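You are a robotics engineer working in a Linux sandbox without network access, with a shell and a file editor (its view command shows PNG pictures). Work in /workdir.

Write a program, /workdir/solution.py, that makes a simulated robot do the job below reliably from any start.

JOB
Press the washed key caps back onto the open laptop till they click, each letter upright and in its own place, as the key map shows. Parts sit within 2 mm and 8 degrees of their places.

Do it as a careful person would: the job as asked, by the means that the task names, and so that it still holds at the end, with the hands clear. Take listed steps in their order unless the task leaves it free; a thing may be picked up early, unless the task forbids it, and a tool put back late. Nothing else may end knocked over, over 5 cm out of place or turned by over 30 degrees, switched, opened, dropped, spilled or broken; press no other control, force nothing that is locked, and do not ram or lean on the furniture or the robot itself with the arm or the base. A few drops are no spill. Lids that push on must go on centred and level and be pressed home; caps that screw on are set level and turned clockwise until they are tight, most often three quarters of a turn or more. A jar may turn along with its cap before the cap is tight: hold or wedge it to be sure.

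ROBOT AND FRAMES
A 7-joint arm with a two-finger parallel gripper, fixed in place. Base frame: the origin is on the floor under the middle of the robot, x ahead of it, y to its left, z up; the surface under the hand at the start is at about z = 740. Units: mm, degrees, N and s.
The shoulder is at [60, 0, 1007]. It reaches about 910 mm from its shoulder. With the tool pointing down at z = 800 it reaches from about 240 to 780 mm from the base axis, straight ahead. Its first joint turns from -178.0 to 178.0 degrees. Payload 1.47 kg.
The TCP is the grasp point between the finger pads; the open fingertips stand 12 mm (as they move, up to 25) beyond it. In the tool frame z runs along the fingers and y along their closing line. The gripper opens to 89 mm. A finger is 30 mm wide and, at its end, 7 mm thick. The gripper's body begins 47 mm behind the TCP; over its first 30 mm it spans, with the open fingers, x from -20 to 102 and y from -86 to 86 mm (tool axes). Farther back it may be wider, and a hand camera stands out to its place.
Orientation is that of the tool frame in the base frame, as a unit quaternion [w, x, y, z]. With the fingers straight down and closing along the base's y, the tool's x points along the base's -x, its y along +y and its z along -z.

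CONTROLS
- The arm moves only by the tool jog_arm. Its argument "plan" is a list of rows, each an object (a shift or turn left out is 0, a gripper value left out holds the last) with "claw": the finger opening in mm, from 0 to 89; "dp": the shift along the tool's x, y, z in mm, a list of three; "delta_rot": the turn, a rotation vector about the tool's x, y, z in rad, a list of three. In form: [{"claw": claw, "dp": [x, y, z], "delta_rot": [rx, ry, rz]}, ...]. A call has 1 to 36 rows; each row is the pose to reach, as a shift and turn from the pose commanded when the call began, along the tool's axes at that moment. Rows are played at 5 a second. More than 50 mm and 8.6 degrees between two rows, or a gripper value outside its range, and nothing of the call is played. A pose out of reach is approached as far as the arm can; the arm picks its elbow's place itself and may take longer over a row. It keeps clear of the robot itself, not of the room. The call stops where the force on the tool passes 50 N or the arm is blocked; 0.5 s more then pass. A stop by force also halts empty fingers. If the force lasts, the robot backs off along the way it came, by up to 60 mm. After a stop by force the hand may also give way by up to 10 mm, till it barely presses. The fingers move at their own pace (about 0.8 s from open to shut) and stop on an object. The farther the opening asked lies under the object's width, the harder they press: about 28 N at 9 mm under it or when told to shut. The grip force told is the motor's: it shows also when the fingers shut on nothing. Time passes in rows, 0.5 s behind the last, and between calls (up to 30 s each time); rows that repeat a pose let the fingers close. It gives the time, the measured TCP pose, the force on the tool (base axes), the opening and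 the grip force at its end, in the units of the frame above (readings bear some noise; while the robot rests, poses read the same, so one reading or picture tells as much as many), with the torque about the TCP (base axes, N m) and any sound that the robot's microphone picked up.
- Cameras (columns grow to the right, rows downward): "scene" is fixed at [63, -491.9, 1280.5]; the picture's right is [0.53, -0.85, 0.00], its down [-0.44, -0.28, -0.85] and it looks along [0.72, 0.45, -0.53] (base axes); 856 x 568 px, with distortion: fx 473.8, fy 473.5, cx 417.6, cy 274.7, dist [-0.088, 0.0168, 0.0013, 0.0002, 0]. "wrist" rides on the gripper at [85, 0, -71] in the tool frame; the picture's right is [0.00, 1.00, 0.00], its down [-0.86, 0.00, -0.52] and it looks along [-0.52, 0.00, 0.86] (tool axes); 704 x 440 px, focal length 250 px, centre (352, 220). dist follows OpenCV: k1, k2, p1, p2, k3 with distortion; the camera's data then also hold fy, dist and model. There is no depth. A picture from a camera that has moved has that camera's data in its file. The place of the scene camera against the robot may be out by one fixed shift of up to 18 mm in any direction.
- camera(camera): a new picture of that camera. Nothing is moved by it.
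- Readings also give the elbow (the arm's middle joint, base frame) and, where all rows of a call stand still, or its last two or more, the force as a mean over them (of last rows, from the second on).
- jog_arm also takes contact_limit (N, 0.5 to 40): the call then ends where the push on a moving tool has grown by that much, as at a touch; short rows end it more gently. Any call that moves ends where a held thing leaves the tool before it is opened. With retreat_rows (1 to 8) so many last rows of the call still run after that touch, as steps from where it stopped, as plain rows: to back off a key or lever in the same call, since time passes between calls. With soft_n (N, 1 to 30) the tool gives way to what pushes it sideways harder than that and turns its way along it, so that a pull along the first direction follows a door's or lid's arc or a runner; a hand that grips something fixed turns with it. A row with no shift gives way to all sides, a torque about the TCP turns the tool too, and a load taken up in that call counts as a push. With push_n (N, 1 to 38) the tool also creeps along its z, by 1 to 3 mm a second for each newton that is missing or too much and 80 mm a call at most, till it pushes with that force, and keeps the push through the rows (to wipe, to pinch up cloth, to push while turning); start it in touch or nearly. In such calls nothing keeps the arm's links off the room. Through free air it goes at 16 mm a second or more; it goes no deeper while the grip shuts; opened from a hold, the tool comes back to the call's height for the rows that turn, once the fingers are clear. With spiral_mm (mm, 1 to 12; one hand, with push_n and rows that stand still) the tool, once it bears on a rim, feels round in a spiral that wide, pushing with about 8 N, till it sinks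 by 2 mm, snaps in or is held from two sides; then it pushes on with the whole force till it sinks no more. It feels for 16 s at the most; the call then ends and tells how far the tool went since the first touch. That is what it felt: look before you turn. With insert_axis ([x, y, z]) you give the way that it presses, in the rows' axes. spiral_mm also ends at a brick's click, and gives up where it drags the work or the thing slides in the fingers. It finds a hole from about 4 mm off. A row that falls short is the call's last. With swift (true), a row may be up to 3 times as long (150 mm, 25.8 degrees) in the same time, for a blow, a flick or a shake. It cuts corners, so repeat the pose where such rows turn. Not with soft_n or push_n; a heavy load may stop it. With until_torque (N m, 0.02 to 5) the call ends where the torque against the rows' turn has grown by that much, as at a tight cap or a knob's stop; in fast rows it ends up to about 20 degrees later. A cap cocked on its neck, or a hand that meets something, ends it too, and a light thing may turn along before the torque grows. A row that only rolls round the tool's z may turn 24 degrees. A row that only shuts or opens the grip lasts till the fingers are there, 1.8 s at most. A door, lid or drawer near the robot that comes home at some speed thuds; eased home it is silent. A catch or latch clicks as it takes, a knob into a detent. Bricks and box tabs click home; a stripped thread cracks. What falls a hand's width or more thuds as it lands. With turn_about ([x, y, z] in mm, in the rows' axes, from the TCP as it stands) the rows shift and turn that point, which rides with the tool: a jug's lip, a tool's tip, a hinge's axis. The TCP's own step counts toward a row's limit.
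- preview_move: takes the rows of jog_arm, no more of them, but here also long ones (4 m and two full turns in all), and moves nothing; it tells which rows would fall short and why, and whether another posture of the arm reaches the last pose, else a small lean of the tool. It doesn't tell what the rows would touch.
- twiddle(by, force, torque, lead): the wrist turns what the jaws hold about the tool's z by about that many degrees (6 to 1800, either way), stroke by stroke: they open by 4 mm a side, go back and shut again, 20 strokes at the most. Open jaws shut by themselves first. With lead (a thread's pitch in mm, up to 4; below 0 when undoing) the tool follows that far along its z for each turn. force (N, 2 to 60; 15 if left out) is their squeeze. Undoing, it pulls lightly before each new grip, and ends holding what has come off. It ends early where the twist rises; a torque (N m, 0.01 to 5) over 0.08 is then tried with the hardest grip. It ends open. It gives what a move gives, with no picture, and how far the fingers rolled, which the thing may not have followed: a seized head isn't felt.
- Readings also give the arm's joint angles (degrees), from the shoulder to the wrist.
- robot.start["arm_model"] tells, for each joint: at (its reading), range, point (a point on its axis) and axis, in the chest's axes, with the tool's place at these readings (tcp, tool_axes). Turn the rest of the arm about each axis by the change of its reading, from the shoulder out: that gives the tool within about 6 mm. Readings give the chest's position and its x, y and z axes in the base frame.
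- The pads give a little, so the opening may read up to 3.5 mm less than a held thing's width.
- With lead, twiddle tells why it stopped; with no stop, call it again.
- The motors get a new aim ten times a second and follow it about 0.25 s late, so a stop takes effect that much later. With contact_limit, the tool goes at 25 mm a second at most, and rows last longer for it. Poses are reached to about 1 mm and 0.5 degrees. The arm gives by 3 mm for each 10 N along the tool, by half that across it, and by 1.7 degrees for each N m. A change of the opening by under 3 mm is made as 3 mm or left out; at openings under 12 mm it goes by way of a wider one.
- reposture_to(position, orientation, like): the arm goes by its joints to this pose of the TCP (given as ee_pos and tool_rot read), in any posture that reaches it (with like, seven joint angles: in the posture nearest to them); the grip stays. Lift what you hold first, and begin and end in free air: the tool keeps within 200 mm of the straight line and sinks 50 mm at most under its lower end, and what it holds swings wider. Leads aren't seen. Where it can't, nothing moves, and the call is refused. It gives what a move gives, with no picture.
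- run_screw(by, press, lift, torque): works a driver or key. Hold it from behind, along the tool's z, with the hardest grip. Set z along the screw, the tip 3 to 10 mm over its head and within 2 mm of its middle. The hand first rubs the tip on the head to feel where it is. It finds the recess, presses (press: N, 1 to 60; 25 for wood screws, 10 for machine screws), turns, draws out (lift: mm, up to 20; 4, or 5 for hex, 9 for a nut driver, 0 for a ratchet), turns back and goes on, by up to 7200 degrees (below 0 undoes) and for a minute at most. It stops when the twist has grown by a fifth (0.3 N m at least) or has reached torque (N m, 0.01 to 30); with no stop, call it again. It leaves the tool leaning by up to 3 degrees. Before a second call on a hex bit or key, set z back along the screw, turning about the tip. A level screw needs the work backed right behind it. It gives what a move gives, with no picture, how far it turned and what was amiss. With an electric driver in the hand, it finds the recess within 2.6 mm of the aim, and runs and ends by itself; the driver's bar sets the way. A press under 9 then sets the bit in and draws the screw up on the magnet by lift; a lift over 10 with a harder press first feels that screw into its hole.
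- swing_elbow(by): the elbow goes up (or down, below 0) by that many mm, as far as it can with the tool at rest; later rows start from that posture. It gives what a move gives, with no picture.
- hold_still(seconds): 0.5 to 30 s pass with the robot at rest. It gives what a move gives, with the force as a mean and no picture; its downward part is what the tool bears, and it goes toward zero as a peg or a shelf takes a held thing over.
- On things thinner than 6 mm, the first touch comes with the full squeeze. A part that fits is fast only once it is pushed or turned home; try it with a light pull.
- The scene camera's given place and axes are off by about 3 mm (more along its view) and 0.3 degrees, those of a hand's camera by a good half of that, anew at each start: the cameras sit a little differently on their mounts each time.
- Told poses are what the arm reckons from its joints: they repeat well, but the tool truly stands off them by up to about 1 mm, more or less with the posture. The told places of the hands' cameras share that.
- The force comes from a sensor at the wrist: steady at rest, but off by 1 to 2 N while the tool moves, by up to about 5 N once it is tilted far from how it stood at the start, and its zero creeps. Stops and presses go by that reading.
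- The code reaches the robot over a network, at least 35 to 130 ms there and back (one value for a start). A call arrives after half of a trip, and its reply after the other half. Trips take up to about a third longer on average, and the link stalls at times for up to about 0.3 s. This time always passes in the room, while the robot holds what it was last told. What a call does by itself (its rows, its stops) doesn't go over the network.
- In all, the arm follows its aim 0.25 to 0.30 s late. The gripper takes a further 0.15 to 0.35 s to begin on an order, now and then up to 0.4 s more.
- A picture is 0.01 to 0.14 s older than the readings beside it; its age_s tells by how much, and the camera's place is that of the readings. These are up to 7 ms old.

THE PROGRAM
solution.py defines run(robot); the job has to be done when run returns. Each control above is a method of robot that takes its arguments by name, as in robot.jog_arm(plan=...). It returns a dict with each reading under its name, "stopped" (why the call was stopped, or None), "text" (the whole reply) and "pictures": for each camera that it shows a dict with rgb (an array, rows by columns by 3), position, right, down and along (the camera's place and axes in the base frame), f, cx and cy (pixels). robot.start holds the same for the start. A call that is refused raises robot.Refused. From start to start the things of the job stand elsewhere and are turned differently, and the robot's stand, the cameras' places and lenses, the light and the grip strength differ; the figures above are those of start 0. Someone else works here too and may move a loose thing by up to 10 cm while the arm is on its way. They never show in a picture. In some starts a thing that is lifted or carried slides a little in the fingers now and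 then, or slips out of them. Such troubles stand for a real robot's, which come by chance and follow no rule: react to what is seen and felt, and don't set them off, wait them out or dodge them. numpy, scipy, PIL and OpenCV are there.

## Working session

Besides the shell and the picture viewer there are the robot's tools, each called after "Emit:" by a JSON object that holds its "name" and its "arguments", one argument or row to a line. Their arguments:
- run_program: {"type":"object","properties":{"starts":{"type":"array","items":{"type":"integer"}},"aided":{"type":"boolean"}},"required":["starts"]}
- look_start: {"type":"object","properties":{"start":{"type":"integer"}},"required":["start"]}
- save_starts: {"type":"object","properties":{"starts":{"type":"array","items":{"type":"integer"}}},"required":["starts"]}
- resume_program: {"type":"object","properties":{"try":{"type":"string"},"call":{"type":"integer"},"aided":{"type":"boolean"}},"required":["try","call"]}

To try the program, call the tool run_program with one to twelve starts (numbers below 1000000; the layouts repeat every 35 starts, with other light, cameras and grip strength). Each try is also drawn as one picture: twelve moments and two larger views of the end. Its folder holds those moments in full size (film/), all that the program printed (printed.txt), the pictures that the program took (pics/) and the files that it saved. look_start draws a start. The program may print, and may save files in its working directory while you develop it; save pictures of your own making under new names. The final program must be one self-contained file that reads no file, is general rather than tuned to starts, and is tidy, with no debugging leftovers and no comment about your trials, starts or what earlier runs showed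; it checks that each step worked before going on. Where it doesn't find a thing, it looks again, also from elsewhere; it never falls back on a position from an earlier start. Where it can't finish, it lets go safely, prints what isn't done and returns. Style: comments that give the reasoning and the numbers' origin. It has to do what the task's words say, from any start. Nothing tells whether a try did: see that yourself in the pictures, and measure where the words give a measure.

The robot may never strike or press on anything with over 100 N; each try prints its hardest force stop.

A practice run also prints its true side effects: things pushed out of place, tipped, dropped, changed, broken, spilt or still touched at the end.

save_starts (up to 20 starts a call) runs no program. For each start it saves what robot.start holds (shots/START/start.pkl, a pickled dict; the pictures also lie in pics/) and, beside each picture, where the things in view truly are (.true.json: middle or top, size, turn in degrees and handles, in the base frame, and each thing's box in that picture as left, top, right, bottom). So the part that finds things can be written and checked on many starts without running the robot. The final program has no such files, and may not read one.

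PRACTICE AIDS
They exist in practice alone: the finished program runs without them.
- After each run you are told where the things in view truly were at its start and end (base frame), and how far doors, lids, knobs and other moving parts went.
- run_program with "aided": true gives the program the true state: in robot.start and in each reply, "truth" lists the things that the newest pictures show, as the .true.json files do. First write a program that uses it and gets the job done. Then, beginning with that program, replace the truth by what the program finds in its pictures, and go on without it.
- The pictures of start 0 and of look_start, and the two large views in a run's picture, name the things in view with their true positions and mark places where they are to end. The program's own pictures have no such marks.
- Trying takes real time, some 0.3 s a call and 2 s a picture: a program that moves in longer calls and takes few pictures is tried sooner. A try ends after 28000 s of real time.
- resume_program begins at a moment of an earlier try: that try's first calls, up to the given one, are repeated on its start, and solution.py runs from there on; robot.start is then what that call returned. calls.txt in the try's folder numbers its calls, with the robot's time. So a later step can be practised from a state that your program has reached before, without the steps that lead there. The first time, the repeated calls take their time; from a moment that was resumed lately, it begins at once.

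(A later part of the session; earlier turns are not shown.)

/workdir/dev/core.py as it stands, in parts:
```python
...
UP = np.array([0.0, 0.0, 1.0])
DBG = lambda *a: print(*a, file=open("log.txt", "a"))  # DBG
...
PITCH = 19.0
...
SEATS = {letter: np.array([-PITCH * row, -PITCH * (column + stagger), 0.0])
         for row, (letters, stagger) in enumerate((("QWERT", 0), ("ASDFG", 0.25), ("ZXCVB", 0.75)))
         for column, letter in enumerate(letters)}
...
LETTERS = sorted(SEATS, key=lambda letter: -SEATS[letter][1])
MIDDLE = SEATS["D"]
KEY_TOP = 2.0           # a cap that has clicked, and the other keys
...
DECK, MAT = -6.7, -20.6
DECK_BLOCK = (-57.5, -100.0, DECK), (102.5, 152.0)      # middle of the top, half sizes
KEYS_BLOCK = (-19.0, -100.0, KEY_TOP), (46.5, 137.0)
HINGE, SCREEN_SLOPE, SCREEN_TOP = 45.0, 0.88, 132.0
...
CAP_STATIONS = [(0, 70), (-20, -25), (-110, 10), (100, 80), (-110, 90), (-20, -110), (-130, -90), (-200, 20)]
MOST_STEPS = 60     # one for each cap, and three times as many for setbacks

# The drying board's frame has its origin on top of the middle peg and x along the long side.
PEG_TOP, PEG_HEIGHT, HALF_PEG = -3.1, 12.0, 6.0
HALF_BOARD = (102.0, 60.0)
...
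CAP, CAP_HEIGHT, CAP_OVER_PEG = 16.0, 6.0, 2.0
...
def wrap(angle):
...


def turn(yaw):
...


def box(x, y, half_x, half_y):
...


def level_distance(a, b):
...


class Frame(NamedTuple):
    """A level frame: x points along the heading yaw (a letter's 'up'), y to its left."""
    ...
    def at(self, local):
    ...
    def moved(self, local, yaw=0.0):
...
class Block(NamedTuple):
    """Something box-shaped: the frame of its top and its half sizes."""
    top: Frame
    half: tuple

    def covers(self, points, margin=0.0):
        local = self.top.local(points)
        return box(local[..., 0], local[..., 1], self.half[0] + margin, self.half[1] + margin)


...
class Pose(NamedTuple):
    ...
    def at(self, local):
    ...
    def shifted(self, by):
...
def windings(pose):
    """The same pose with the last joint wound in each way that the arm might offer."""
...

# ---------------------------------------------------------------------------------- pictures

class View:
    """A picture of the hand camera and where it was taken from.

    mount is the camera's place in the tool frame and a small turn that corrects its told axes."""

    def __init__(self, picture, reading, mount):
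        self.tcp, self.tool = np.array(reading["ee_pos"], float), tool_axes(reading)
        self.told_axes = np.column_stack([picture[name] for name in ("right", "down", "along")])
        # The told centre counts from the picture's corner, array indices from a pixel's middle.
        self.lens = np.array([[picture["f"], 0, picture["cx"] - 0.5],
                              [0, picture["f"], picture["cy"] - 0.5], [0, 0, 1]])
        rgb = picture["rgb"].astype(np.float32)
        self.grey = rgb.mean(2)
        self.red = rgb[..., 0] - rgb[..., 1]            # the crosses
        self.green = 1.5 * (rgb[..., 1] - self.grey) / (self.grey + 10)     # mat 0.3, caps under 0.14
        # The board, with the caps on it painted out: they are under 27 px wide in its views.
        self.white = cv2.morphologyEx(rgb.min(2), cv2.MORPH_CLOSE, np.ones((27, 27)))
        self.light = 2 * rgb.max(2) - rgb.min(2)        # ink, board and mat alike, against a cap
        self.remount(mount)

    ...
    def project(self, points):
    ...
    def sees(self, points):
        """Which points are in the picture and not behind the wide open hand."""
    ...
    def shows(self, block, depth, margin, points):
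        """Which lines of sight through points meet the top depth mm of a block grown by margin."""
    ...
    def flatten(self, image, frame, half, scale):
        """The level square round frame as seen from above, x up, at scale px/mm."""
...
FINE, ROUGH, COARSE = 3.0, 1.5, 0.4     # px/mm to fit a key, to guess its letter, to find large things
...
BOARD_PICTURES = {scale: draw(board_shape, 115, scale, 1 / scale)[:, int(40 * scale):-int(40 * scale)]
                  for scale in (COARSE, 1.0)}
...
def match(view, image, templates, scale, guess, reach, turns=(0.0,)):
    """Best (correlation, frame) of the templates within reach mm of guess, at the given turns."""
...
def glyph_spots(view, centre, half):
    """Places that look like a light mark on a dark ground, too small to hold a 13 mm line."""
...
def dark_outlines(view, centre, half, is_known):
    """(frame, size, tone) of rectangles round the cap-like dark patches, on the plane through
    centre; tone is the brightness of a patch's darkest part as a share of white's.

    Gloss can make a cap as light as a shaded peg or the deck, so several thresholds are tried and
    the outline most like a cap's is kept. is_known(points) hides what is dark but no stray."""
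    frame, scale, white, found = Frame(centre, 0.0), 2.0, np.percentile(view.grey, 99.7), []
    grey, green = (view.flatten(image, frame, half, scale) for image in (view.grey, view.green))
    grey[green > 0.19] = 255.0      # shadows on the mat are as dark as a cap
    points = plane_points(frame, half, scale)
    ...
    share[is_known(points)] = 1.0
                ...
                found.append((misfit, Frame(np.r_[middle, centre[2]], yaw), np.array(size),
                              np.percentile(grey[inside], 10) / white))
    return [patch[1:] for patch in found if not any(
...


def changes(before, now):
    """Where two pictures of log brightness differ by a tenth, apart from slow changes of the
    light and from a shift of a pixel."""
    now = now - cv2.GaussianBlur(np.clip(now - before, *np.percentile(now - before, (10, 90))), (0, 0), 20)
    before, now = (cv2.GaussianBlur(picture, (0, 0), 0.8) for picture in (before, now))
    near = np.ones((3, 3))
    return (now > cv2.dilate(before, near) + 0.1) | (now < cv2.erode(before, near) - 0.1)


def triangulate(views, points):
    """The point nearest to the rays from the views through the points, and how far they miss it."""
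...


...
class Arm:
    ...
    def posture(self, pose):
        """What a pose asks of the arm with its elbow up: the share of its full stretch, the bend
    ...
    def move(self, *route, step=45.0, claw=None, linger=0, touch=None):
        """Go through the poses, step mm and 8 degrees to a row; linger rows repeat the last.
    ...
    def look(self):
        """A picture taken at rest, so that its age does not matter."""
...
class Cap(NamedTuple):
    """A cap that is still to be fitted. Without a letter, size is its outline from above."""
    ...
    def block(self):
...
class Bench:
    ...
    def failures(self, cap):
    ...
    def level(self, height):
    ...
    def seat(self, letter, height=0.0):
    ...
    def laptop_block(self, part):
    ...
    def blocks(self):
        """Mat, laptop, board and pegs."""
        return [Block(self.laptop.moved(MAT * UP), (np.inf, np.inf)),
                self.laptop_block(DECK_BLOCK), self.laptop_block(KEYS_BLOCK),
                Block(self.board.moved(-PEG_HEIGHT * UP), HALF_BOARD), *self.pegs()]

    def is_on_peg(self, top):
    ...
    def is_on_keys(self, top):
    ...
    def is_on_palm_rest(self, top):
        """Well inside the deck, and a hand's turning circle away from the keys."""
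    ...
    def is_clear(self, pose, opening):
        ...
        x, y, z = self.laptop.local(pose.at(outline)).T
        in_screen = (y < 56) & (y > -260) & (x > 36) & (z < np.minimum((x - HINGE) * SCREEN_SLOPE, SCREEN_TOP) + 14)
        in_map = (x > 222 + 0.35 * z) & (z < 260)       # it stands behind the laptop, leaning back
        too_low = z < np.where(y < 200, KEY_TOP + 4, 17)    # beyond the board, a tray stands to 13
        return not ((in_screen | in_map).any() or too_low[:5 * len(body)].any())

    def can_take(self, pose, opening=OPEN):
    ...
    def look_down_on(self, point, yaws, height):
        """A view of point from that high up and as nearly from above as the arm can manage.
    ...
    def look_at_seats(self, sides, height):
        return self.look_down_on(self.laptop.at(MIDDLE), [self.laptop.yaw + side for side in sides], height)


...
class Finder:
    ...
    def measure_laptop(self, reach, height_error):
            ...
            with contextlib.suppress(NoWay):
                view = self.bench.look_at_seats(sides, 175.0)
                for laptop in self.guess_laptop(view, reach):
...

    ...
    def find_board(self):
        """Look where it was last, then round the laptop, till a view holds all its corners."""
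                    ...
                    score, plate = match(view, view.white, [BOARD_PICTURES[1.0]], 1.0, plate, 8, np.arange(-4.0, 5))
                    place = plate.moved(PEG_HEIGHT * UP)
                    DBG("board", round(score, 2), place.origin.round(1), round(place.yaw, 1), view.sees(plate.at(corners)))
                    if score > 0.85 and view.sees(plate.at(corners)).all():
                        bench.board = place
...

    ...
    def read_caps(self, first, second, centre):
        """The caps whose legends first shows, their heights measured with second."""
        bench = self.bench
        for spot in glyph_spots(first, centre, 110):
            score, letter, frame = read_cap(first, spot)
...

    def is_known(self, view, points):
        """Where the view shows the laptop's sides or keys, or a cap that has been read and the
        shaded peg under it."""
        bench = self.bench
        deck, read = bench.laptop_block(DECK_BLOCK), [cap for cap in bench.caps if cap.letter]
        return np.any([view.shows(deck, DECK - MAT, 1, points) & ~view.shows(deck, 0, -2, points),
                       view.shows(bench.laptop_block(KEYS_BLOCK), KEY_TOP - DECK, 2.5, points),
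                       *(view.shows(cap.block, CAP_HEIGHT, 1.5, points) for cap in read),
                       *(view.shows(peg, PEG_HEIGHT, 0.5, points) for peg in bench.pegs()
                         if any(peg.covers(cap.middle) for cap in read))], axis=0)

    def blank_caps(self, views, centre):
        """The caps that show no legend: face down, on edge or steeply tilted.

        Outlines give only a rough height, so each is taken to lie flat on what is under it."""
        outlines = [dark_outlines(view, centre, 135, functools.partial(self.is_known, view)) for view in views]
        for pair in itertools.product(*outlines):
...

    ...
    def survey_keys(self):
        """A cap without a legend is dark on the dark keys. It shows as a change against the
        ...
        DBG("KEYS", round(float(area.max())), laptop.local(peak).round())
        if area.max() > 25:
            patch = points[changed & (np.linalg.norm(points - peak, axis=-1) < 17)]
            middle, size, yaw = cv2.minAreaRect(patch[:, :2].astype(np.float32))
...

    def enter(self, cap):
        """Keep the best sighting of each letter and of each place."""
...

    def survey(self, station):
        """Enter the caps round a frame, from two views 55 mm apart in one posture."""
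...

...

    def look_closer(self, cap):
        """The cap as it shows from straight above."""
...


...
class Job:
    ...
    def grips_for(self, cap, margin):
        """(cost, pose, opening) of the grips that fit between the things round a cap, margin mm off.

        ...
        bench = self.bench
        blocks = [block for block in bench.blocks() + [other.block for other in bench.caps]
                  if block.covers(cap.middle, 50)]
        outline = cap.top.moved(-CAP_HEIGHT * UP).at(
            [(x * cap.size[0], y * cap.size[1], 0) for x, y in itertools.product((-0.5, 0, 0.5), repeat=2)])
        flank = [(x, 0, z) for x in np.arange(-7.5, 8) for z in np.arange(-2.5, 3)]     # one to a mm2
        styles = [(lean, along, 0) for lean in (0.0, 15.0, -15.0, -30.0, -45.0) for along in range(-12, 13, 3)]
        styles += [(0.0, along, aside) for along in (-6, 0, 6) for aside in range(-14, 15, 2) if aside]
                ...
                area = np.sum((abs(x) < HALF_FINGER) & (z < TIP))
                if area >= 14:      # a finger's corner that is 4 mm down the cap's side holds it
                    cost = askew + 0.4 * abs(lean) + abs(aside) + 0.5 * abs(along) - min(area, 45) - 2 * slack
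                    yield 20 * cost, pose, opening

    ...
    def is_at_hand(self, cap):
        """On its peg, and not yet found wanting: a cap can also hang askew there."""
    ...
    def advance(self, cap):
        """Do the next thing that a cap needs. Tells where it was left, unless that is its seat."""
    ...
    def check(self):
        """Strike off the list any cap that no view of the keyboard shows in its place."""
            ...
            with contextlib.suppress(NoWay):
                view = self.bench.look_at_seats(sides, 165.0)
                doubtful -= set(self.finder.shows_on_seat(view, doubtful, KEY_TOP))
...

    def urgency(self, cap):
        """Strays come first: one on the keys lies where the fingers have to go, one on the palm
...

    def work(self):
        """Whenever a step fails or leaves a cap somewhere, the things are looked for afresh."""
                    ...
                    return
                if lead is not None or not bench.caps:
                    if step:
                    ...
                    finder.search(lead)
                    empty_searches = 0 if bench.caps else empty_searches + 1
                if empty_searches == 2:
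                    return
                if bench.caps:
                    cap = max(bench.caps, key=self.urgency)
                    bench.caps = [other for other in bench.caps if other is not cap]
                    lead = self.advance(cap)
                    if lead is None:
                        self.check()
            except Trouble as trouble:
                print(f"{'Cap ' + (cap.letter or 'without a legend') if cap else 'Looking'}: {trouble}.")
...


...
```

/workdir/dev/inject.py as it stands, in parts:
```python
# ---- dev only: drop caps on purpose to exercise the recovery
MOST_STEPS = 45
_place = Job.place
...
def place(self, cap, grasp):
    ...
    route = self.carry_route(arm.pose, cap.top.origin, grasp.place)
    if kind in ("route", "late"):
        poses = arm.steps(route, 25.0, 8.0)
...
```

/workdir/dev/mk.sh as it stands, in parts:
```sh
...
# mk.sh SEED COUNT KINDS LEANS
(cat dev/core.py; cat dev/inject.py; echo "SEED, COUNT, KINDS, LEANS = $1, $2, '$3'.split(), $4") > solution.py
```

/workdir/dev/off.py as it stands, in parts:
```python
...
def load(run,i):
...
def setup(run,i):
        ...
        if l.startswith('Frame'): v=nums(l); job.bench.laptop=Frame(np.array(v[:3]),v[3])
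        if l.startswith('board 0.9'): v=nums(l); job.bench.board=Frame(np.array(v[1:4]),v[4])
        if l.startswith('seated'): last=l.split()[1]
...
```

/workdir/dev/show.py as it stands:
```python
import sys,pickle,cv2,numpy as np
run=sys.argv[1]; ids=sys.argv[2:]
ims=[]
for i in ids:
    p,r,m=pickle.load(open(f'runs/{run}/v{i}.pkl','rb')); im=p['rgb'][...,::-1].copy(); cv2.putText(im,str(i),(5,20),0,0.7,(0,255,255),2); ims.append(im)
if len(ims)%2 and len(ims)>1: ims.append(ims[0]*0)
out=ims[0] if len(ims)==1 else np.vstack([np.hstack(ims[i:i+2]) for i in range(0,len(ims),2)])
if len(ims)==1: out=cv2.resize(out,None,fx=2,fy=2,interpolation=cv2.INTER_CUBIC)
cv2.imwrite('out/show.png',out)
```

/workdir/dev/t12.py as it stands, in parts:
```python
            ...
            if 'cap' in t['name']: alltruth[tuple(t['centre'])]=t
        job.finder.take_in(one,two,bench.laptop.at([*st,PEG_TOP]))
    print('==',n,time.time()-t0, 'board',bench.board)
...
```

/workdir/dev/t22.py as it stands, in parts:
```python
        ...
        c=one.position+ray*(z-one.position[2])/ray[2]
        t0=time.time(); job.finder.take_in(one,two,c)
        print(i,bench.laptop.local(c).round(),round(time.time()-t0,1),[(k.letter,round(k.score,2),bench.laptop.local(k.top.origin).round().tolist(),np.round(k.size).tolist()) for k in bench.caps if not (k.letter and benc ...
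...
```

View /workdir/out/a.png

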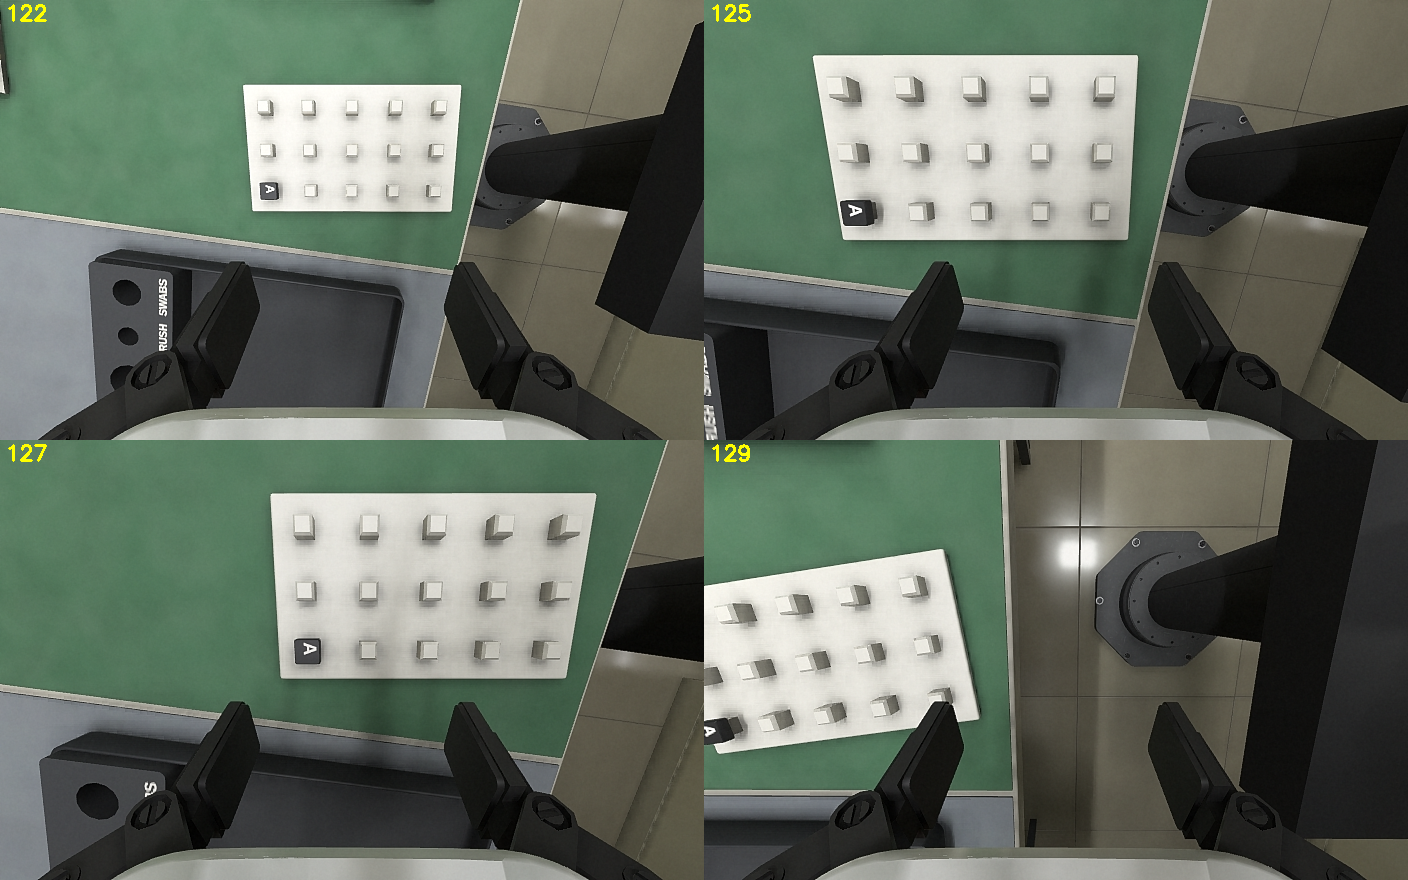

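View /workdir/out/show.png

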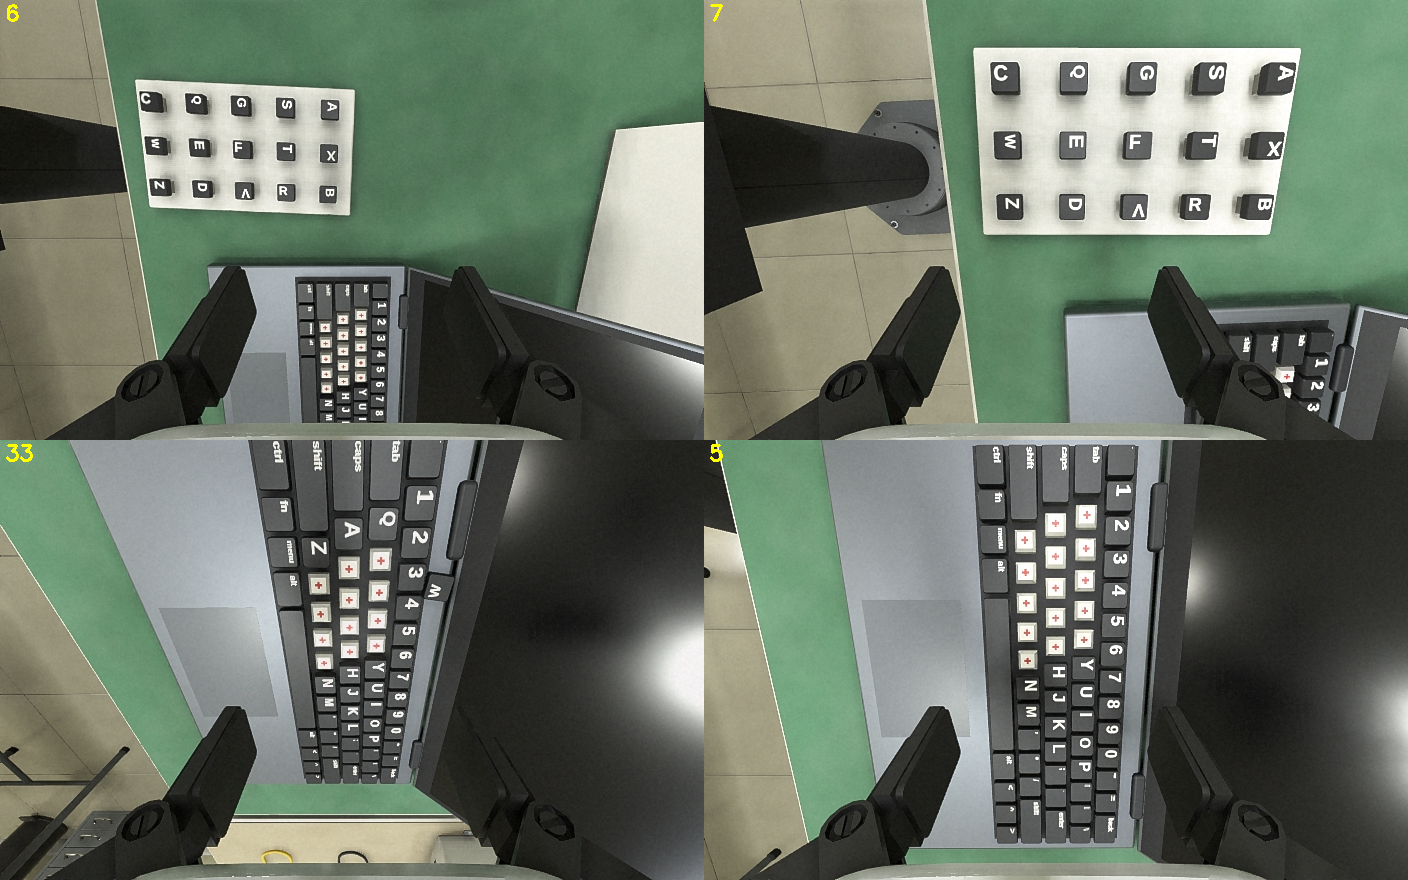

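```bash
cd /workdir && cat > dev/t25.py <<'E'
from off import *
import glob,random
random.seed(1)
def share(view,plate,d=3.0):
    t=np.linspace(-0.95,0.95,20)
    rim=np.array([(a*HALF_BOARD[0],b*HALF_BOARD[1],0,*n) for s in (-1,1) for u in t for a,b,n in ((s,u,(s,0,0)),(u,s,(0,s,0)))])
    out=[]
    for sg in (-1,1):
        px=view.project(plate.at(rim[:,:3]+sg*d*rim[:,3:])).round().astype(int)
        out.append(view.white[px[:,1].clip(0,439),px[:,0].clip(0,703)])
    return np.mean(out[0]>1.3*out[1])
corners = [(x * HALF_BOARD[0], y * HALF_BOARD[1], 0) for x in (-1, 1) for y in (-1, 1)]
T=[];F=[]
for run in sorted(glob.glob('runs/019_start*')+glob.glob('runs/02[01]_start*')):
    run=run[5:]; job,_=setup(run,9); bench=job.bench
    ids=[];look=0
    for l in open(f'runs/{run}/log.txt'):
        if l.startswith('look'): look=int(l.split()[1])
        if l.startswith('board'): ids.append(look)
    true=None
    for i in range(1,12):
        for t in load(run,i)[1]['truth'] or []:
            if 'board' in t['name']: true=np.array(t['centre'])
    for i in ids[:2]+random.sample(range(1,look),12):
        view,r,_=load(run,i)
        if view.position[2]<bench.level(140): continue
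        for off in (0,1):
            c=np.r_[view.position[:2],bench.level(PEG_TOP-PEG_HEIGHT)]+off*np.r_[np.random.uniform(-150,150,2),0]
            s0,plate=match(view, view.white, [BOARD_PICTURES[COARSE]], COARSE, Frame(c,bench.laptop.yaw), 130, np.arange(-90.0, 90, 4))
            if s0<0.4: continue
            s1,plate=match(view, view.white, [BOARD_PICTURES[1.0]], 1.0, plate, 8, np.arange(-4.0, 5))
            if not view.sees(plate.at(corners)).all(): continue
            e=level_distance(plate.origin,true)
            if e<3 and i not in ids: continue
            (T if e<3 else F).append((round(s0,2),round(s1,2),round(share(view,plate),2),round(e,1),run,i))
print(len(T),len(F))
for k in (0,1,2): print('T',sorted(T,key=lambda t:t[k])[:4]); print('F',sorted(F,key=lambda t:-t[k])[:5])
print('err',sorted(t[3] for t in T)[-5:])
E
sed -i "s/if l.startswith('board 0.9')/if re.match('board (0.8[6-9]|0.9|1.0)',l)/" dev/off.py; time python3 dev/t25.py
```

```text
79 6
T [(0.55, 0.58, np.float64(0.16), 1.6, '020_start34', 5), (0.85, 0.86, np.float64(0.75), 1.1, '021_start38', 6), (0.86, 0.89, np.float64(0.76), 0.8, '021_start38', 25), (0.88, 0.89, np.float64(0.76), 0.8, '021_start38', 25)]
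F [(0.74, 0.81, np.float64(0.48), 10.1, '021_start36', 306), (0.67, 0.71, np.float64(0.45), 21.6, '020_start0', 188), (0.64, 0.69, np.float64(0.45), 23.1, '020_start32', 76), (0.6, 0.68, np.float64(0.42), 30.0, '020_start32', 128), (0.52, 0.51, np.float64(0.22), 337.6, '019_start16', 1)]
T [(0.55, 0.58, np.float64(0.16), 1.6, '020_start34', 5), (0.85, 0.86, np.float64(0.75), 1.1, '021_start38', 6), (0.88, 0.89, np.float64(0.76), 0.8, '021_start38', 25), (0.86, 0.89, np.float64(0.76), 0.8, '021_start38', 25)]
F [(0.74, 0.81, np.float64(0.48), 10.1, '021_start36', 306), (0.67, 0.71, np.float64(0.45), 21.6, '020_start0', 188), (0.64, 0.69, np.float64(0.45), 23.1, '020_start32', 76), (0.6, 0.68, np.float64(0.42), 30.0, '020_start32', 128), (0.52, 0.51, np.float64(0.22), 337.6, '019_start16', 1)]
T [(0.55, 0.58, np.float64(0.16), 1.6, '020_start34', 5), (0.85, 0.86, np.float64(0.75), 1.1, '021_start38', 6), (0.88, 0.89, np.float64(0.76), 0.8, '021_start38', 25), (0.86, 0.89, np.float64(0.76), 0.8, '021_start38', 25)]
F [(0.74, 0.81, np.float64(0.48), 10.1, '021_start36', 306), (0.67, 0.71, np.float64(0.45), 21.6, '020_start0', 188), (0.64, 0.69, np.float64(0.45), 23.1, '020_start32', 76), (0.6, 0.68, np.float64(0.42), 30.0, '020_start32', 128), (0.52, 0.51, np.float64(0.25), 233.1, '021_start37', 218)]
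err [1.4, 1.6, 1.8, 2.1, 2.1]
real	1m28.513s
user	1m25.925s
sys	0m0.795s
```

```bash
cd /workdir && python3 - <<'E'
s=open('dev/core.py').read()
def rep(a,b,n=1):
    global s
    assert s.count(a)==n,(s.count(a),a)
    s=s.replace(a,b)
rep('''        self.green = 1.5 * (rgb[..., 1] - self.grey) / (self.grey + 10)     # mat 0.3, caps under 0.14
        # The board, with the caps on it painted out: they are under 27 px wide in its views.
        self.white = cv2.morphologyEx(rgb.min(2), cv2.MORPH_CLOSE, np.ones((27, 27)))
''','''        self.green = 1.5 * (rgb[..., 1] - self.grey) / (self.grey + 10)
        # The board, with the caps on it painted out: they are under 27 px wide in its views.
        painted = cv2.morphologyEx(rgb.min(2), cv2.MORPH_CLOSE, np.ones((27, 27)))
        self.white = np.where(self.green > MAT_GREEN, rgb.min(2), painted)
''')
rep("grey[green > 0.19] = 255.0      #","grey[green > MAT_GREEN] = 255.0     #")
rep('''# ---------------------------------------------------------------------------------- pictures

''','''# ---------------------------------------------------------------------------------- pictures

MAT_GREEN = 0.19    # by View.green the mat has about 0.3, a cap under 0.14


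''')
rep("if score > 0.85 and view.sees(plate.at(corners)).all():","if score > 0.82 and view.sees(plate.at(corners)).all():")
open('dev/core.py','w').write(s)
E
python3 dev/t25.py | sed -n '1p;4,5p;8p'
```

```text
82 6
T [(0.61, 0.7, np.float64(0.24), 1.7, '020_start34', 5), (0.62, 0.72, np.float64(0.28), 1.7, '020_start31', 5), (0.75, 0.9, np.float64(0.71), 1.0, '021_start35', 6), (0.76, 0.93, np.float64(0.84), 0.9, '020_start34', 116)]
F [(0.77, 0.89, np.float64(0.48), 7.1, '020_start32', 5), (0.73, 0.82, np.float64(0.48), 10.7, '021_start37', 13), (0.71, 0.82, np.float64(0.48), 9.4, '021_start37', 146), (0.7, 0.73, np.float64(0.45), 19.9, '019_start13', 27), (0.54, 0.61, np.float64(0.4), 40.6, '020_start31', 8)]
err [1.7, 1.8, 1.8, 2.1, 2.1]
```

```bash
cd /workdir && grep -n "^board" -B1 runs/020_start32/log.txt | head -6; grep -n "^board" -B1 runs/021_start35/log.txt | head -6; python3 dev/show.py 020_start32 5; cp out/show.png out/a.png; python3 dev/show.py 021_start35 6; python3 -c "
import cv2,numpy as np
a,b=cv2.imread('out/a.png'),cv2.imread('out/show.png'); cv2.imwrite('out/show.png',cv2.resize(np.hstack([a,b]),None,fx=.5,fy=.5,interpolation=cv2.INTER_AREA))"
```

```text
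14-look 5 35
15:board 0.99 [560.3 128.2 758.4] 2.0 [ True  True  True  True]
--
83-look 12 80
84:board 0.99 [559.8 127.7 758.4] 2.0 [ True  True  True  True]
--
18-look 6 37
19:board 0.99 [553.8   9.9 758.3] 13.1 [ True  True  True  True]
--
126-look 21 150
127:board 0.99 [552.9   9.4 758.3] 13.2 [ True  True  True  True]
--
```

View /workdir/out/show.png

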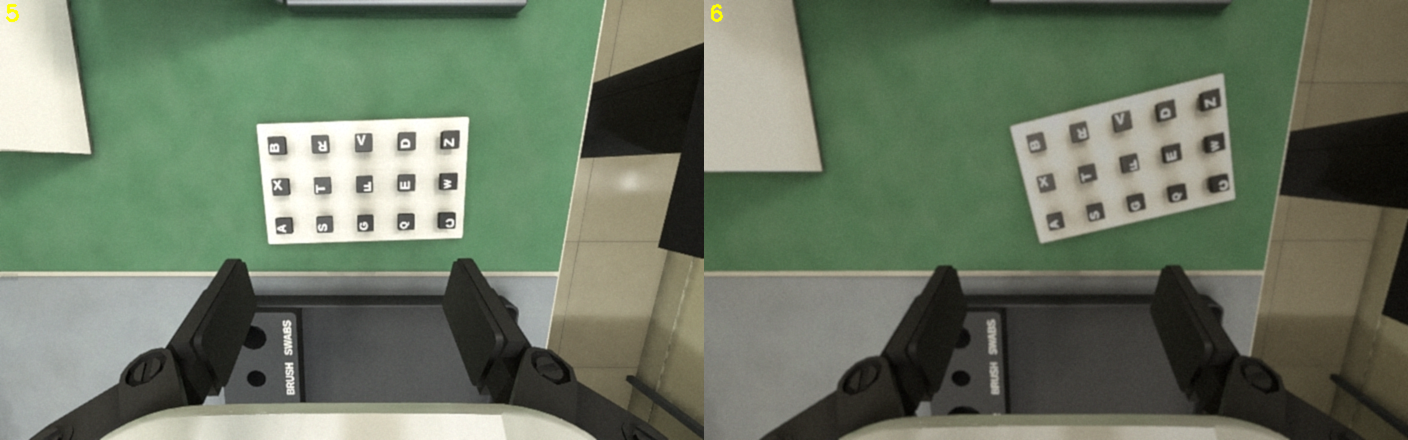

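```bash
cd /workdir && python3 - <<'E'
s=open('dev/core.py').read()
def rep(a,b,n=1):
    global s
    assert s.count(a)==n,(s.count(a),a)
    s=s.replace(a,b)
rep('''                    place = plate.moved(PEG_HEIGHT * UP)
''','''                    is_whole = view.sees(plate.at(corners)).all() and level_distance(plate.origin, place.origin) < 120
                    place = plate.moved(PEG_HEIGHT * UP)
''')
rep("if score > 0.82 and view.sees(plate.at(corners)).all():","if score > 0.82 and is_whole:")

# blocks with holes
rep('''    """Something box-shaped: the frame of its top and its half sizes."""
    top: Frame
    half: tuple

    def covers(self, points, margin=0.0):
        local = self.top.local(points)
        return box(local[..., 0], local[..., 1], self.half[0] + margin, self.half[1] + margin)
''','''    """Something box-shaped: the frame of its top, its half sizes, and blocks cut out of it."""
    top: Frame
    half: tuple
    holes: tuple = ()

    def covers(self, points, margin=0.0):
        local = self.top.local(points)
        inside = box(local[..., 0], local[..., 1], self.half[0] + margin, self.half[1] + margin)
        for hole in self.holes:
            inside &= ~hole.covers(points)
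        return inside
''')
rep('''        """Mat, laptop, board and pegs."""
        return [Block(self.laptop.moved(MAT * UP), (np.inf, np.inf)),
                self.laptop_block(DECK_BLOCK), self.laptop_block(KEYS_BLOCK),
''','''        """Mat, deck, the level of the bare seats, the keys round them, board and pegs."""
        keys = self.laptop_block(KEYS_BLOCK)
        bare = tuple(Block(self.seat(letter), (PITCH / 2, PITCH / 2)) for letter in self.missing)
        return [Block(self.laptop.moved(MAT * UP), (np.inf, np.inf)), self.laptop_block(DECK_BLOCK),
                keys._replace(top=keys.top.moved(-KEY_TOP * UP)), keys._replace(holes=bare),
''')
rep('''        blocks = [block for block in bench.blocks() + [other.block for other in bench.caps]
                  if block.covers(cap.middle, 50)]
''','''        blocks = [block for block in bench.blocks() + [other.block for other in bench.caps]
                  if block._replace(holes=()).covers(cap.middle, 50)]
''')
rep('''                if area >= 14:      # a finger's corner that is 4 mm down the cap's side holds it
                    cost = askew + 0.4 * abs(lean) + abs(aside) + 0.5 * abs(along) - min(area, 45) - 2 * slack
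''','''                if area >= 8:       # a finger's corner that is 4 mm down the cap's side holds it
                    cost = (askew + 0.4 * abs(lean) + abs(aside) + 0.5 * abs(along) - 2 * slack
                            - min(area, 45) - 3 * min(area, 14))
''')
rep("for lean in (0.0, 15.0, -15.0, -30.0, -45.0) for along","for lean in (0.0, 15.0, -15.0, -30.0, -38.0, -45.0) for along")
rep('''        in_screen = (y < 56) & (y > -260) & (x > 36) & (z < np.minimum((x - HINGE) * SCREEN_SLOPE, SCREEN_TOP) + 14)
''','''        is_body = np.arange(len(outline)) < 5 * len(body)
        # The body's outline is known roughly, the fingers' well.
        screen = np.minimum((x - HINGE) * SCREEN_SLOPE, SCREEN_TOP) + np.where(is_body, 14, 3)
        in_screen = (y < 56) & (y > -260) & (x > HINGE - 5) & (z < screen)
''')
rep('''        return not ((in_screen | in_map).any() or too_low[:5 * len(body)].any())''','''        return not (in_screen | in_map | (too_low & is_body)).any()''')

rep('''        return self.look_down_on(self.laptop.at(MIDDLE), [self.laptop.yaw + side for side in sides], height)''',
'''        """Aimed a little left of their middle, which brings the keyboard's edge into the view."""
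        return self.look_down_on(self.laptop.at(MIDDLE + [0, 8, 0]), [self.laptop.yaw + by for by in sides], height)''')
rep("view = self.bench.look_at_seats(sides, 165.0)","view = self.bench.look_at_seats(sides, 175.0)")

# changes
a=s.index('def changes(before, now):'); b=s.index('def triangulate(')
s=s[:a]+'''def changes(before, now):
    """Where two pictures of log brightness differ by a tenth. Soft shadows, a shift of a pixel
    and the thin shadows between the keys do not count."""
    before, now = (cv2.GaussianBlur(p, (0, 0), 0.8) - cv2.GaussianBlur(p, (0, 0), 10) for p in (before, now))
    near = np.ones((3, 3))
    changed = (now > cv2.dilate(before, near) + 0.1) | (now < cv2.erode(before, near) - 0.1)
    return cv2.morphologyEx(changed.astype(np.uint8), cv2.MORPH_OPEN, near) > 0


'''+s[b:]
rep("        if area.max() > 25:\n","        if area.max() > 70:     # a cap changes 130 mm2 and more, the arm's shadows under 50\n")

# bare pegs
a=s.index('    def is_known(self, view, points):'); b=s.index('    def blank_caps(')
s=s[:a]+'''    def is_known(self, view, points):
        """Where the view shows something dark that is no stray: the laptop's sides or keys, a cap
        that has been read, or the shaded sides of a peg that bears such a cap or none."""
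        def is_bare(peg):
            return view.flatten(view.grey, peg.top, 4, 1.0).min() > 0.6 * view.brightest

        bench = self.bench
        deck, read = bench.laptop_block(DECK_BLOCK), [cap for cap in bench.caps if cap.letter]
        pegs = [peg for peg in bench.pegs() if is_bare(peg) or any(peg.covers(cap.middle) for cap in read)]
        return np.any([view.shows(deck, DECK - MAT, 1, points) & ~view.shows(deck, 0, -2, points),
                       view.shows(bench.laptop_block(KEYS_BLOCK), KEY_TOP - DECK, 2.5, points),
                       *(view.shows(cap.block, CAP_HEIGHT, 1.5, points) for cap in read),
                       *(view.shows(peg, PEG_HEIGHT, 0.5, points) for peg in pegs)], axis=0)

'''+s[b:]
rep('''        self.red = rgb[..., 0] - rgb[..., 1]            # the crosses
''','''        self.brightest = np.percentile(self.grey, 99.7)
        self.red = rgb[..., 0] - rgb[..., 1]            # the crosses
''')
rep("frame, scale, white, found = Frame(centre, 0.0), 2.0, np.percentile(view.grey, 99.7), []","frame, scale, found = Frame(centre, 0.0), 2.0, []")
rep("np.percentile(grey[inside], 10) / white))","np.percentile(grey[inside], 10) / view.brightest))")
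rep("dark_outlines(view, centre, 135, functools","dark_outlines(view, centre, 125, functools")
rep("glyph_spots(first, centre, 110)","glyph_spots(first, centre, 125)")

a=s.index('    def survey(self, station):'); b=s.index('    def look_closer(')
s=s[:a]+'''    def has_read_all(self):
        return sum(bool(cap.letter) for cap in self.bench.caps) >= len(self.bench.missing)

    def survey(self, *stations):
        """Enter the caps round some frames, each from two views 55 mm apart in one posture."""
        arm, bench, sightings = self.arm, self.bench, []
        for station in stations:
            with contextlib.suppress(NoWay):
                one = bench.look_down_on(station.origin, [station.yaw + 90, station.yaw + 270], 160.0)
                arm.move(arm.pose.shifted(-55 * turn(bench.laptop.yaw)[:, 0]))      # away from the screen
                sightings.append(((one, arm.look()), station.origin))
        self.take_in(sightings)

    def take_in(self, sightings):
        """All legends are read first, or a cap seen from afar would pass for one without."""
        for (one, two), centre in sightings:
            for cap in [*self.read_caps(one, two, centre), *self.read_caps(two, one, centre)]:
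                self.enter(cap)
        if self.has_read_all():
            self.bench.caps = [cap for cap in self.bench.caps if cap.letter]
            return
        for views, centre in sightings:
            for cap in list(self.blank_caps(views, centre)):
                self.enter(cap)

    def search(self, lead=None):
        """List the caps afresh: at lead and on the board, then on the keys and farther afield
        till none lacks."""
        bench = self.bench
        bench.caps = []
        self.find_board()
        likely = [] if lead is None else [Frame(np.r_[lead[:2], bench.level(PEG_TOP)], bench.laptop.yaw)]
        self.survey(*likely, *(bench.board.moved([x, 0, 0]) for x in (-50, 50)))
        if self.keys_before and not self.has_read_all():
            with contextlib.suppress(NoWay):
                self.survey_keys()
        farther = [bench.laptop.moved([x, y, PEG_TOP]) for x, y in CAP_STATIONS]
        farther += [bench.board.moved([x, y, 0]) for x, y in ((-50, 80), (50, 80), (-150, 0), (150, 0))]
        for station in farther:
            # A dark patch at which the hand has failed before may be no cap at all.
            if sum(bool(cap.letter) or not bench.failures(cap) for cap in bench.caps) < len(bench.missing):
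                self.survey(station)
        DBG("CAPS", [(c.letter, round(c.score, 2), c.top.origin.round().tolist()) for c in bench.caps if not (c.letter and bench.is_on_peg(c.top.origin))], len(bench.caps), len(bench.missing))

'''+s[b:]

a=s.index('    def urgency(self, cap):'); b=s.index('    def work(self):')
s=s[:a]+'''    def is_blocked(self, cap):
        """Whether a stray lies where the fingers would have to lay this cap on."""
        bench = self.bench
        return bool(cap.letter) and not bench.is_on_keys(cap.middle) and any(
            level_distance(other.middle, bench.seat(cap.letter).origin) < 25 for other in bench.caps)

    def urgency(self, cap):
        """Strays come first, above all one on the keys, which every cap fitted leaves less room
        to take. Elsewhere a cap that has failed waits, as its neighbours' going makes room."""
        bench = self.bench
        on_keys = bench.is_on_keys(cap.middle)
        return (min(0, 2 * on_keys - bench.failures(cap)), on_keys, bench.is_on_palm_rest(cap.middle),
                not self.is_at_hand(cap), -LETTERS.index(cap.letter) if cap.letter else 0)

'''+s[b:]
rep('''                    empty_searches = 0 if bench.caps else empty_searches + 1
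                if empty_searches == 2:
                    return
                if bench.caps:
                    cap = max(bench.caps, key=self.urgency)
                    bench.caps = [other for other in bench.caps if other is not cap]
                    lead = self.advance(cap)
                    if lead is None:
                        self.check()
''','''                    empty_searches = 0 if self.open_caps() else empty_searches + 1
                if empty_searches == 2:
                    return
                if self.open_caps():
                    cap = max(self.open_caps(), key=self.urgency)
                    bench.caps = [other for other in bench.caps if other is not cap]
                    lead = self.advance(cap)
                    if lead is None:
                        self.check()
''')
rep("if lead is not None or not bench.caps:","if lead is not None or not self.open_caps():")
rep('''    def urgency(self, cap):''','''    def open_caps(self):
        return [cap for cap in self.bench.caps if self.bench.failures(cap) < MOST_FAILURES and not self.is_blocked(cap)]

    def urgency(self, cap):''')
rep('''MOST_STEPS = 60     # one for each cap, and three times as many for setbacks
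''','''MOST_STEPS = 75     # one for each cap, and four times as many for setbacks
MOST_FAILURES = 7   # in one place; each time another grip is tried
''')
open('dev/core.py','w').write(s)
E
sed -i 's/job.finder.take_in(one,two,c)/job.finder.take_in([((one,two),c)])/' dev/t22.py; sed -i 's/job.finder.take_in(one,two,bench.laptop.at(\[\*st,PEG_TOP\]))/job.finder.take_in([((one,two),bench.laptop.at([*st,PEG_TOP]))])/' dev/t12.py
python3 dev/t22.py 021_start40 123 138 | cut -c1-400; python3 dev/t22.py 021_start40 172 179 | cut -c1-400;  python3 dev/t12.py 19 11 13 9 | grep -v "> '[A-Z]' 0.9"
cat > dev/t21.py <<'E'
from off import *
def test(run,i,cap):
    job,truth=setup(run,i); bench=job.bench; arm=job.arm
    t0=time.time()
    allg=[(cost+price,pose,opening) for margin, price in ((2.0, 0), (0.8, 300)) for cost, pose, opening in job.grips_for(cap, margin)]
    ok=[g for g in allg if any(bench.can_take(p,g[2]) for p in windings(g[1]))]
    print(run,len(allg),len(ok),round(time.time()-t0,1))
    for c,pose,o in sorted(ok,key=lambda g:g[0])[:5]:
        print('  ',round(c/20),round(wrap(pose.yaw)),pose.lean,round(o),((cap.middle-pose.tcp)@pose.axes).round(1),bench.laptop.local(pose.low_edge).round(1))
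test('020_start7',177,Cap('',0.48,Frame(np.array([663.6,31.9,752.6]),90.),(16.1,18.2)))
test('021_start38',33,Cap('W',0.98,Frame(np.array([669,-212,760.6]),172.)))
test('021_start36',47,Cap('Z',0.98,Frame(np.array([613,-199,764.5]),0.)))
E
python3 dev/t21.py
```

```text
123 [-43. -13.  -3.] 6.8 []
125 [-157.  181.   -3.] 3.9 []
127 [-58. 196.  -3.] 3.4 []
129 [-273.  143.   -3.] 2.0 []
133 [-327.  217.   -3.] 1.6 []
135 [-157.  183.   -3.] 3.7 []
137 [-58. 197.  -3.] 2.9 []
true [-54. -81.   5.] 180 -80.0
173 [-206.  266.   -3.] 1.8 []
175 [-158.  183.   -3.] 3.6 []
177 [-59. 197.  -3.] 3.3 []
true [-54. -81.   5.] 180 -80.0
== 19 41.48560643196106 board Frame(origin=array([657.        ,  69.        , 758.30347723]), yaw=4.0)
true [ 24.  78. -14.] tilt  27 yaw  -81.0  -> '' 0.40 err [ 1.9  0.2 -3.2] yaw 11 size [20.7 15.8]
true [-18.  63. -10.] tilt  58 yaw  -76.0
true [  6.  68. -12.] tilt 112 yaw  -66.0  -> '' 0.37 err [ 0.3 -1.5 -5.2] yaw 0 size [13.9 22. ]
true [-37.  64. -18.] tilt 180 yaw  138.0
true [-17.  77.  -8.] tilt 110 yaw -155.0
true [-52.  63. -12.] tilt  59 yaw  -33.0  -> '' 0.46 err [ 0.8  2.9 -5.2] yaw 69 size [20.3 17.7]
== 11 35.9245707988739 board Frame(origin=array([675.        ,  49.        , 758.49318989]), yaw=-20.0)
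true [  9. 111. -19.] tilt   0 yaw -103.0  -> '' 0.42 err [ 4.7 -0.7  1. ] yaw 68 size [19.3  6.8]
true [-27. 144. -13.] tilt 180 yaw  158.0  -> '' 0.46 err [0.2 0.2 0.5] yaw 68 size [17.7 16.9]
true [-38.  98. -19.] tilt 180 yaw  156.0  -> '' 0.46 err [ 0.3 -0.4  1. ] yaw 66 size [17.4 17.2]
true [-39. 120. -14.] tilt  90 yaw  120.0  -> '' 0.48 err [ 1.5 -0.7 -4. ] yaw 27 size [ 7.7 17.2]
true [ 96. 169.  -8.] tilt  90 yaw  161.0  -> '' 0.48 err [-1.2 -0.3 -4.5] yaw 72 size [ 7.8 16.9]
true [ 15.  70. -19.] tilt   0 yaw  -48.0
true [ 33.  79. -19.] tilt 180 yaw  132.0  -> '' 0.39 err [1.9 1.  1. ] yaw 41 size [16.9 16.8]
true [ 95. 138. -13.] tilt 180 yaw  -65.0  -> '' 0.45 err [-0.4 -0.1  0.5] yaw 27 size [16.9 17.2]
true [ -2. 223. -13.] tilt 180 yaw  -43.0  -> '' 0.44 err [-0.6  0.2  0.5] yaw 45 size [16.5 17.6]
true [  6.  78. -15.] tilt 152 yaw  151.0
true [-12.  99. -15.] tilt 158 yaw   51.0  -> '' 0.44 err [ 2.7  0.8 -3. ] yaw 58 size [15.8 17.8]
== 13 33.96609306335449 board Frame(origin=array([506.        , -63.        , 758.29424362]), yaw=9.0)
true [-92. 115. -12.] tilt 180 yaw  -89.0  -> '' 0.44 err [-0.3 -5.8  0.3] yaw 11 size [17.6  6.9]
true [-131.  110.  -12.] tilt 180 yaw -100.0  -> '' 0.45 err [ 0.2 -0.2  0.3] yaw 79 size [16.5 15.2]
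true [  3. 190. -12.] tilt 180 yaw  101.0  -> '' 0.44 err [-0.3 -0.5  0.3] yaw 10 size [17. 18.]
true [-69.  90. -15.] tilt 154 yaw   67.0  -> '' 0.46 err [-2.2  2.7 -2.2] yaw 67 size [20.7 14.6]
== 9 30.304149627685547 board Frame(origin=array([615.        , 107.        , 758.29109336]), yaw=-6.0)
true [ -1. 170.  -8.] tilt 149 yaw   84.0  -> '' 0.44 err [-2.2  0.6 -3.7] yaw 90 size [16.6 17.1]
true [-44.  77. -18.] tilt 180 yaw -170.0  -> '' 0.47 err [0.3 0.6 0.8] yaw 8 size [17.6 17.6]
true [ 91. 169. -12.] tilt 180 yaw   19.0  -> '' 0.48 err [0.3 0.4 0.3] yaw 20 size [18.2 16.9]
true [ 52. 141. -12.] tilt 180 yaw   -7.0  -> '' 0.49 err [0.5 0.5 0.3] yaw 83 size [17.  17.1]
020_start7 252 62 5.0
   -80 -180 0.0 36 [ 0.   4.  22.2] [ 31.1 211.3 -14.4]
   -80 0 0.0 36 [-0.  -4.  22.2] [ 31.1 211.3 -14.4]
   -80 0 0.0 36 [-0.  -4.  22.2] [ 31.1 211.3 -14.4]
   -80 180 0.0 36 [ 0.   4.  22.2] [ 31.1 211.3 -14.4]
   -78 178 0.0 37 [ 0.   4.  22.2] [ 31.3 211.3 -14.4]
021_start38 658 1 6.8
   -4 -173 -45.0 24 [-14.4   0.   23.9] [ 36.9 -36.   -4.4]
021_start36 1920 1910 5.1
   -96 90 0.0 28 [-6.   0.  24.9] [-18.1 -30.4   0.7]
   -96 -90 0.0 28 [ 6.  -0.  24.9] [-18.1 -30.4   0.7]
   -96 90 0.0 28 [-6.   0.  24.9] [-18.  -30.4   0.7]
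   -96 -90 0.0 28 [ 6.  -0.  24.9] [-18.  -30.4   0.7]
   -92 90 0.0 28 [-9.   0.  24.9] [-18.1 -33.4   0.7]
```

```bash
cd /workdir && python3 - <<'E'
s=open('dev/inject.py').read()
s=s.replace('''    if kind in ("route", "late"):''','''    others = [k for k in bench.missing if k != cap.letter and np.linalg.norm(SEATS[k] - SEATS[cap.letter]) < 25]
    if kind == "wrong" and others:
        other = rng.choice(others); keep = SEATS[cap.letter].copy()
        shift = bench.seat(other).origin - bench.seat(cap.letter).origin
        SEATS[cap.letter] = SEATS[other]
        try:
            _place(self, cap, grasp._replace(place=grasp.place.shifted(shift)))
        finally:
            SEATS[cap.letter] = keep
    elif kind in ("route", "late"):''').replace("MOST_STEPS = 45","MOST_STEPS = 55")
open('dev/inject.py','w').write(s)
E
cp dev/core.py solution.py
```

```text
(no output)
```

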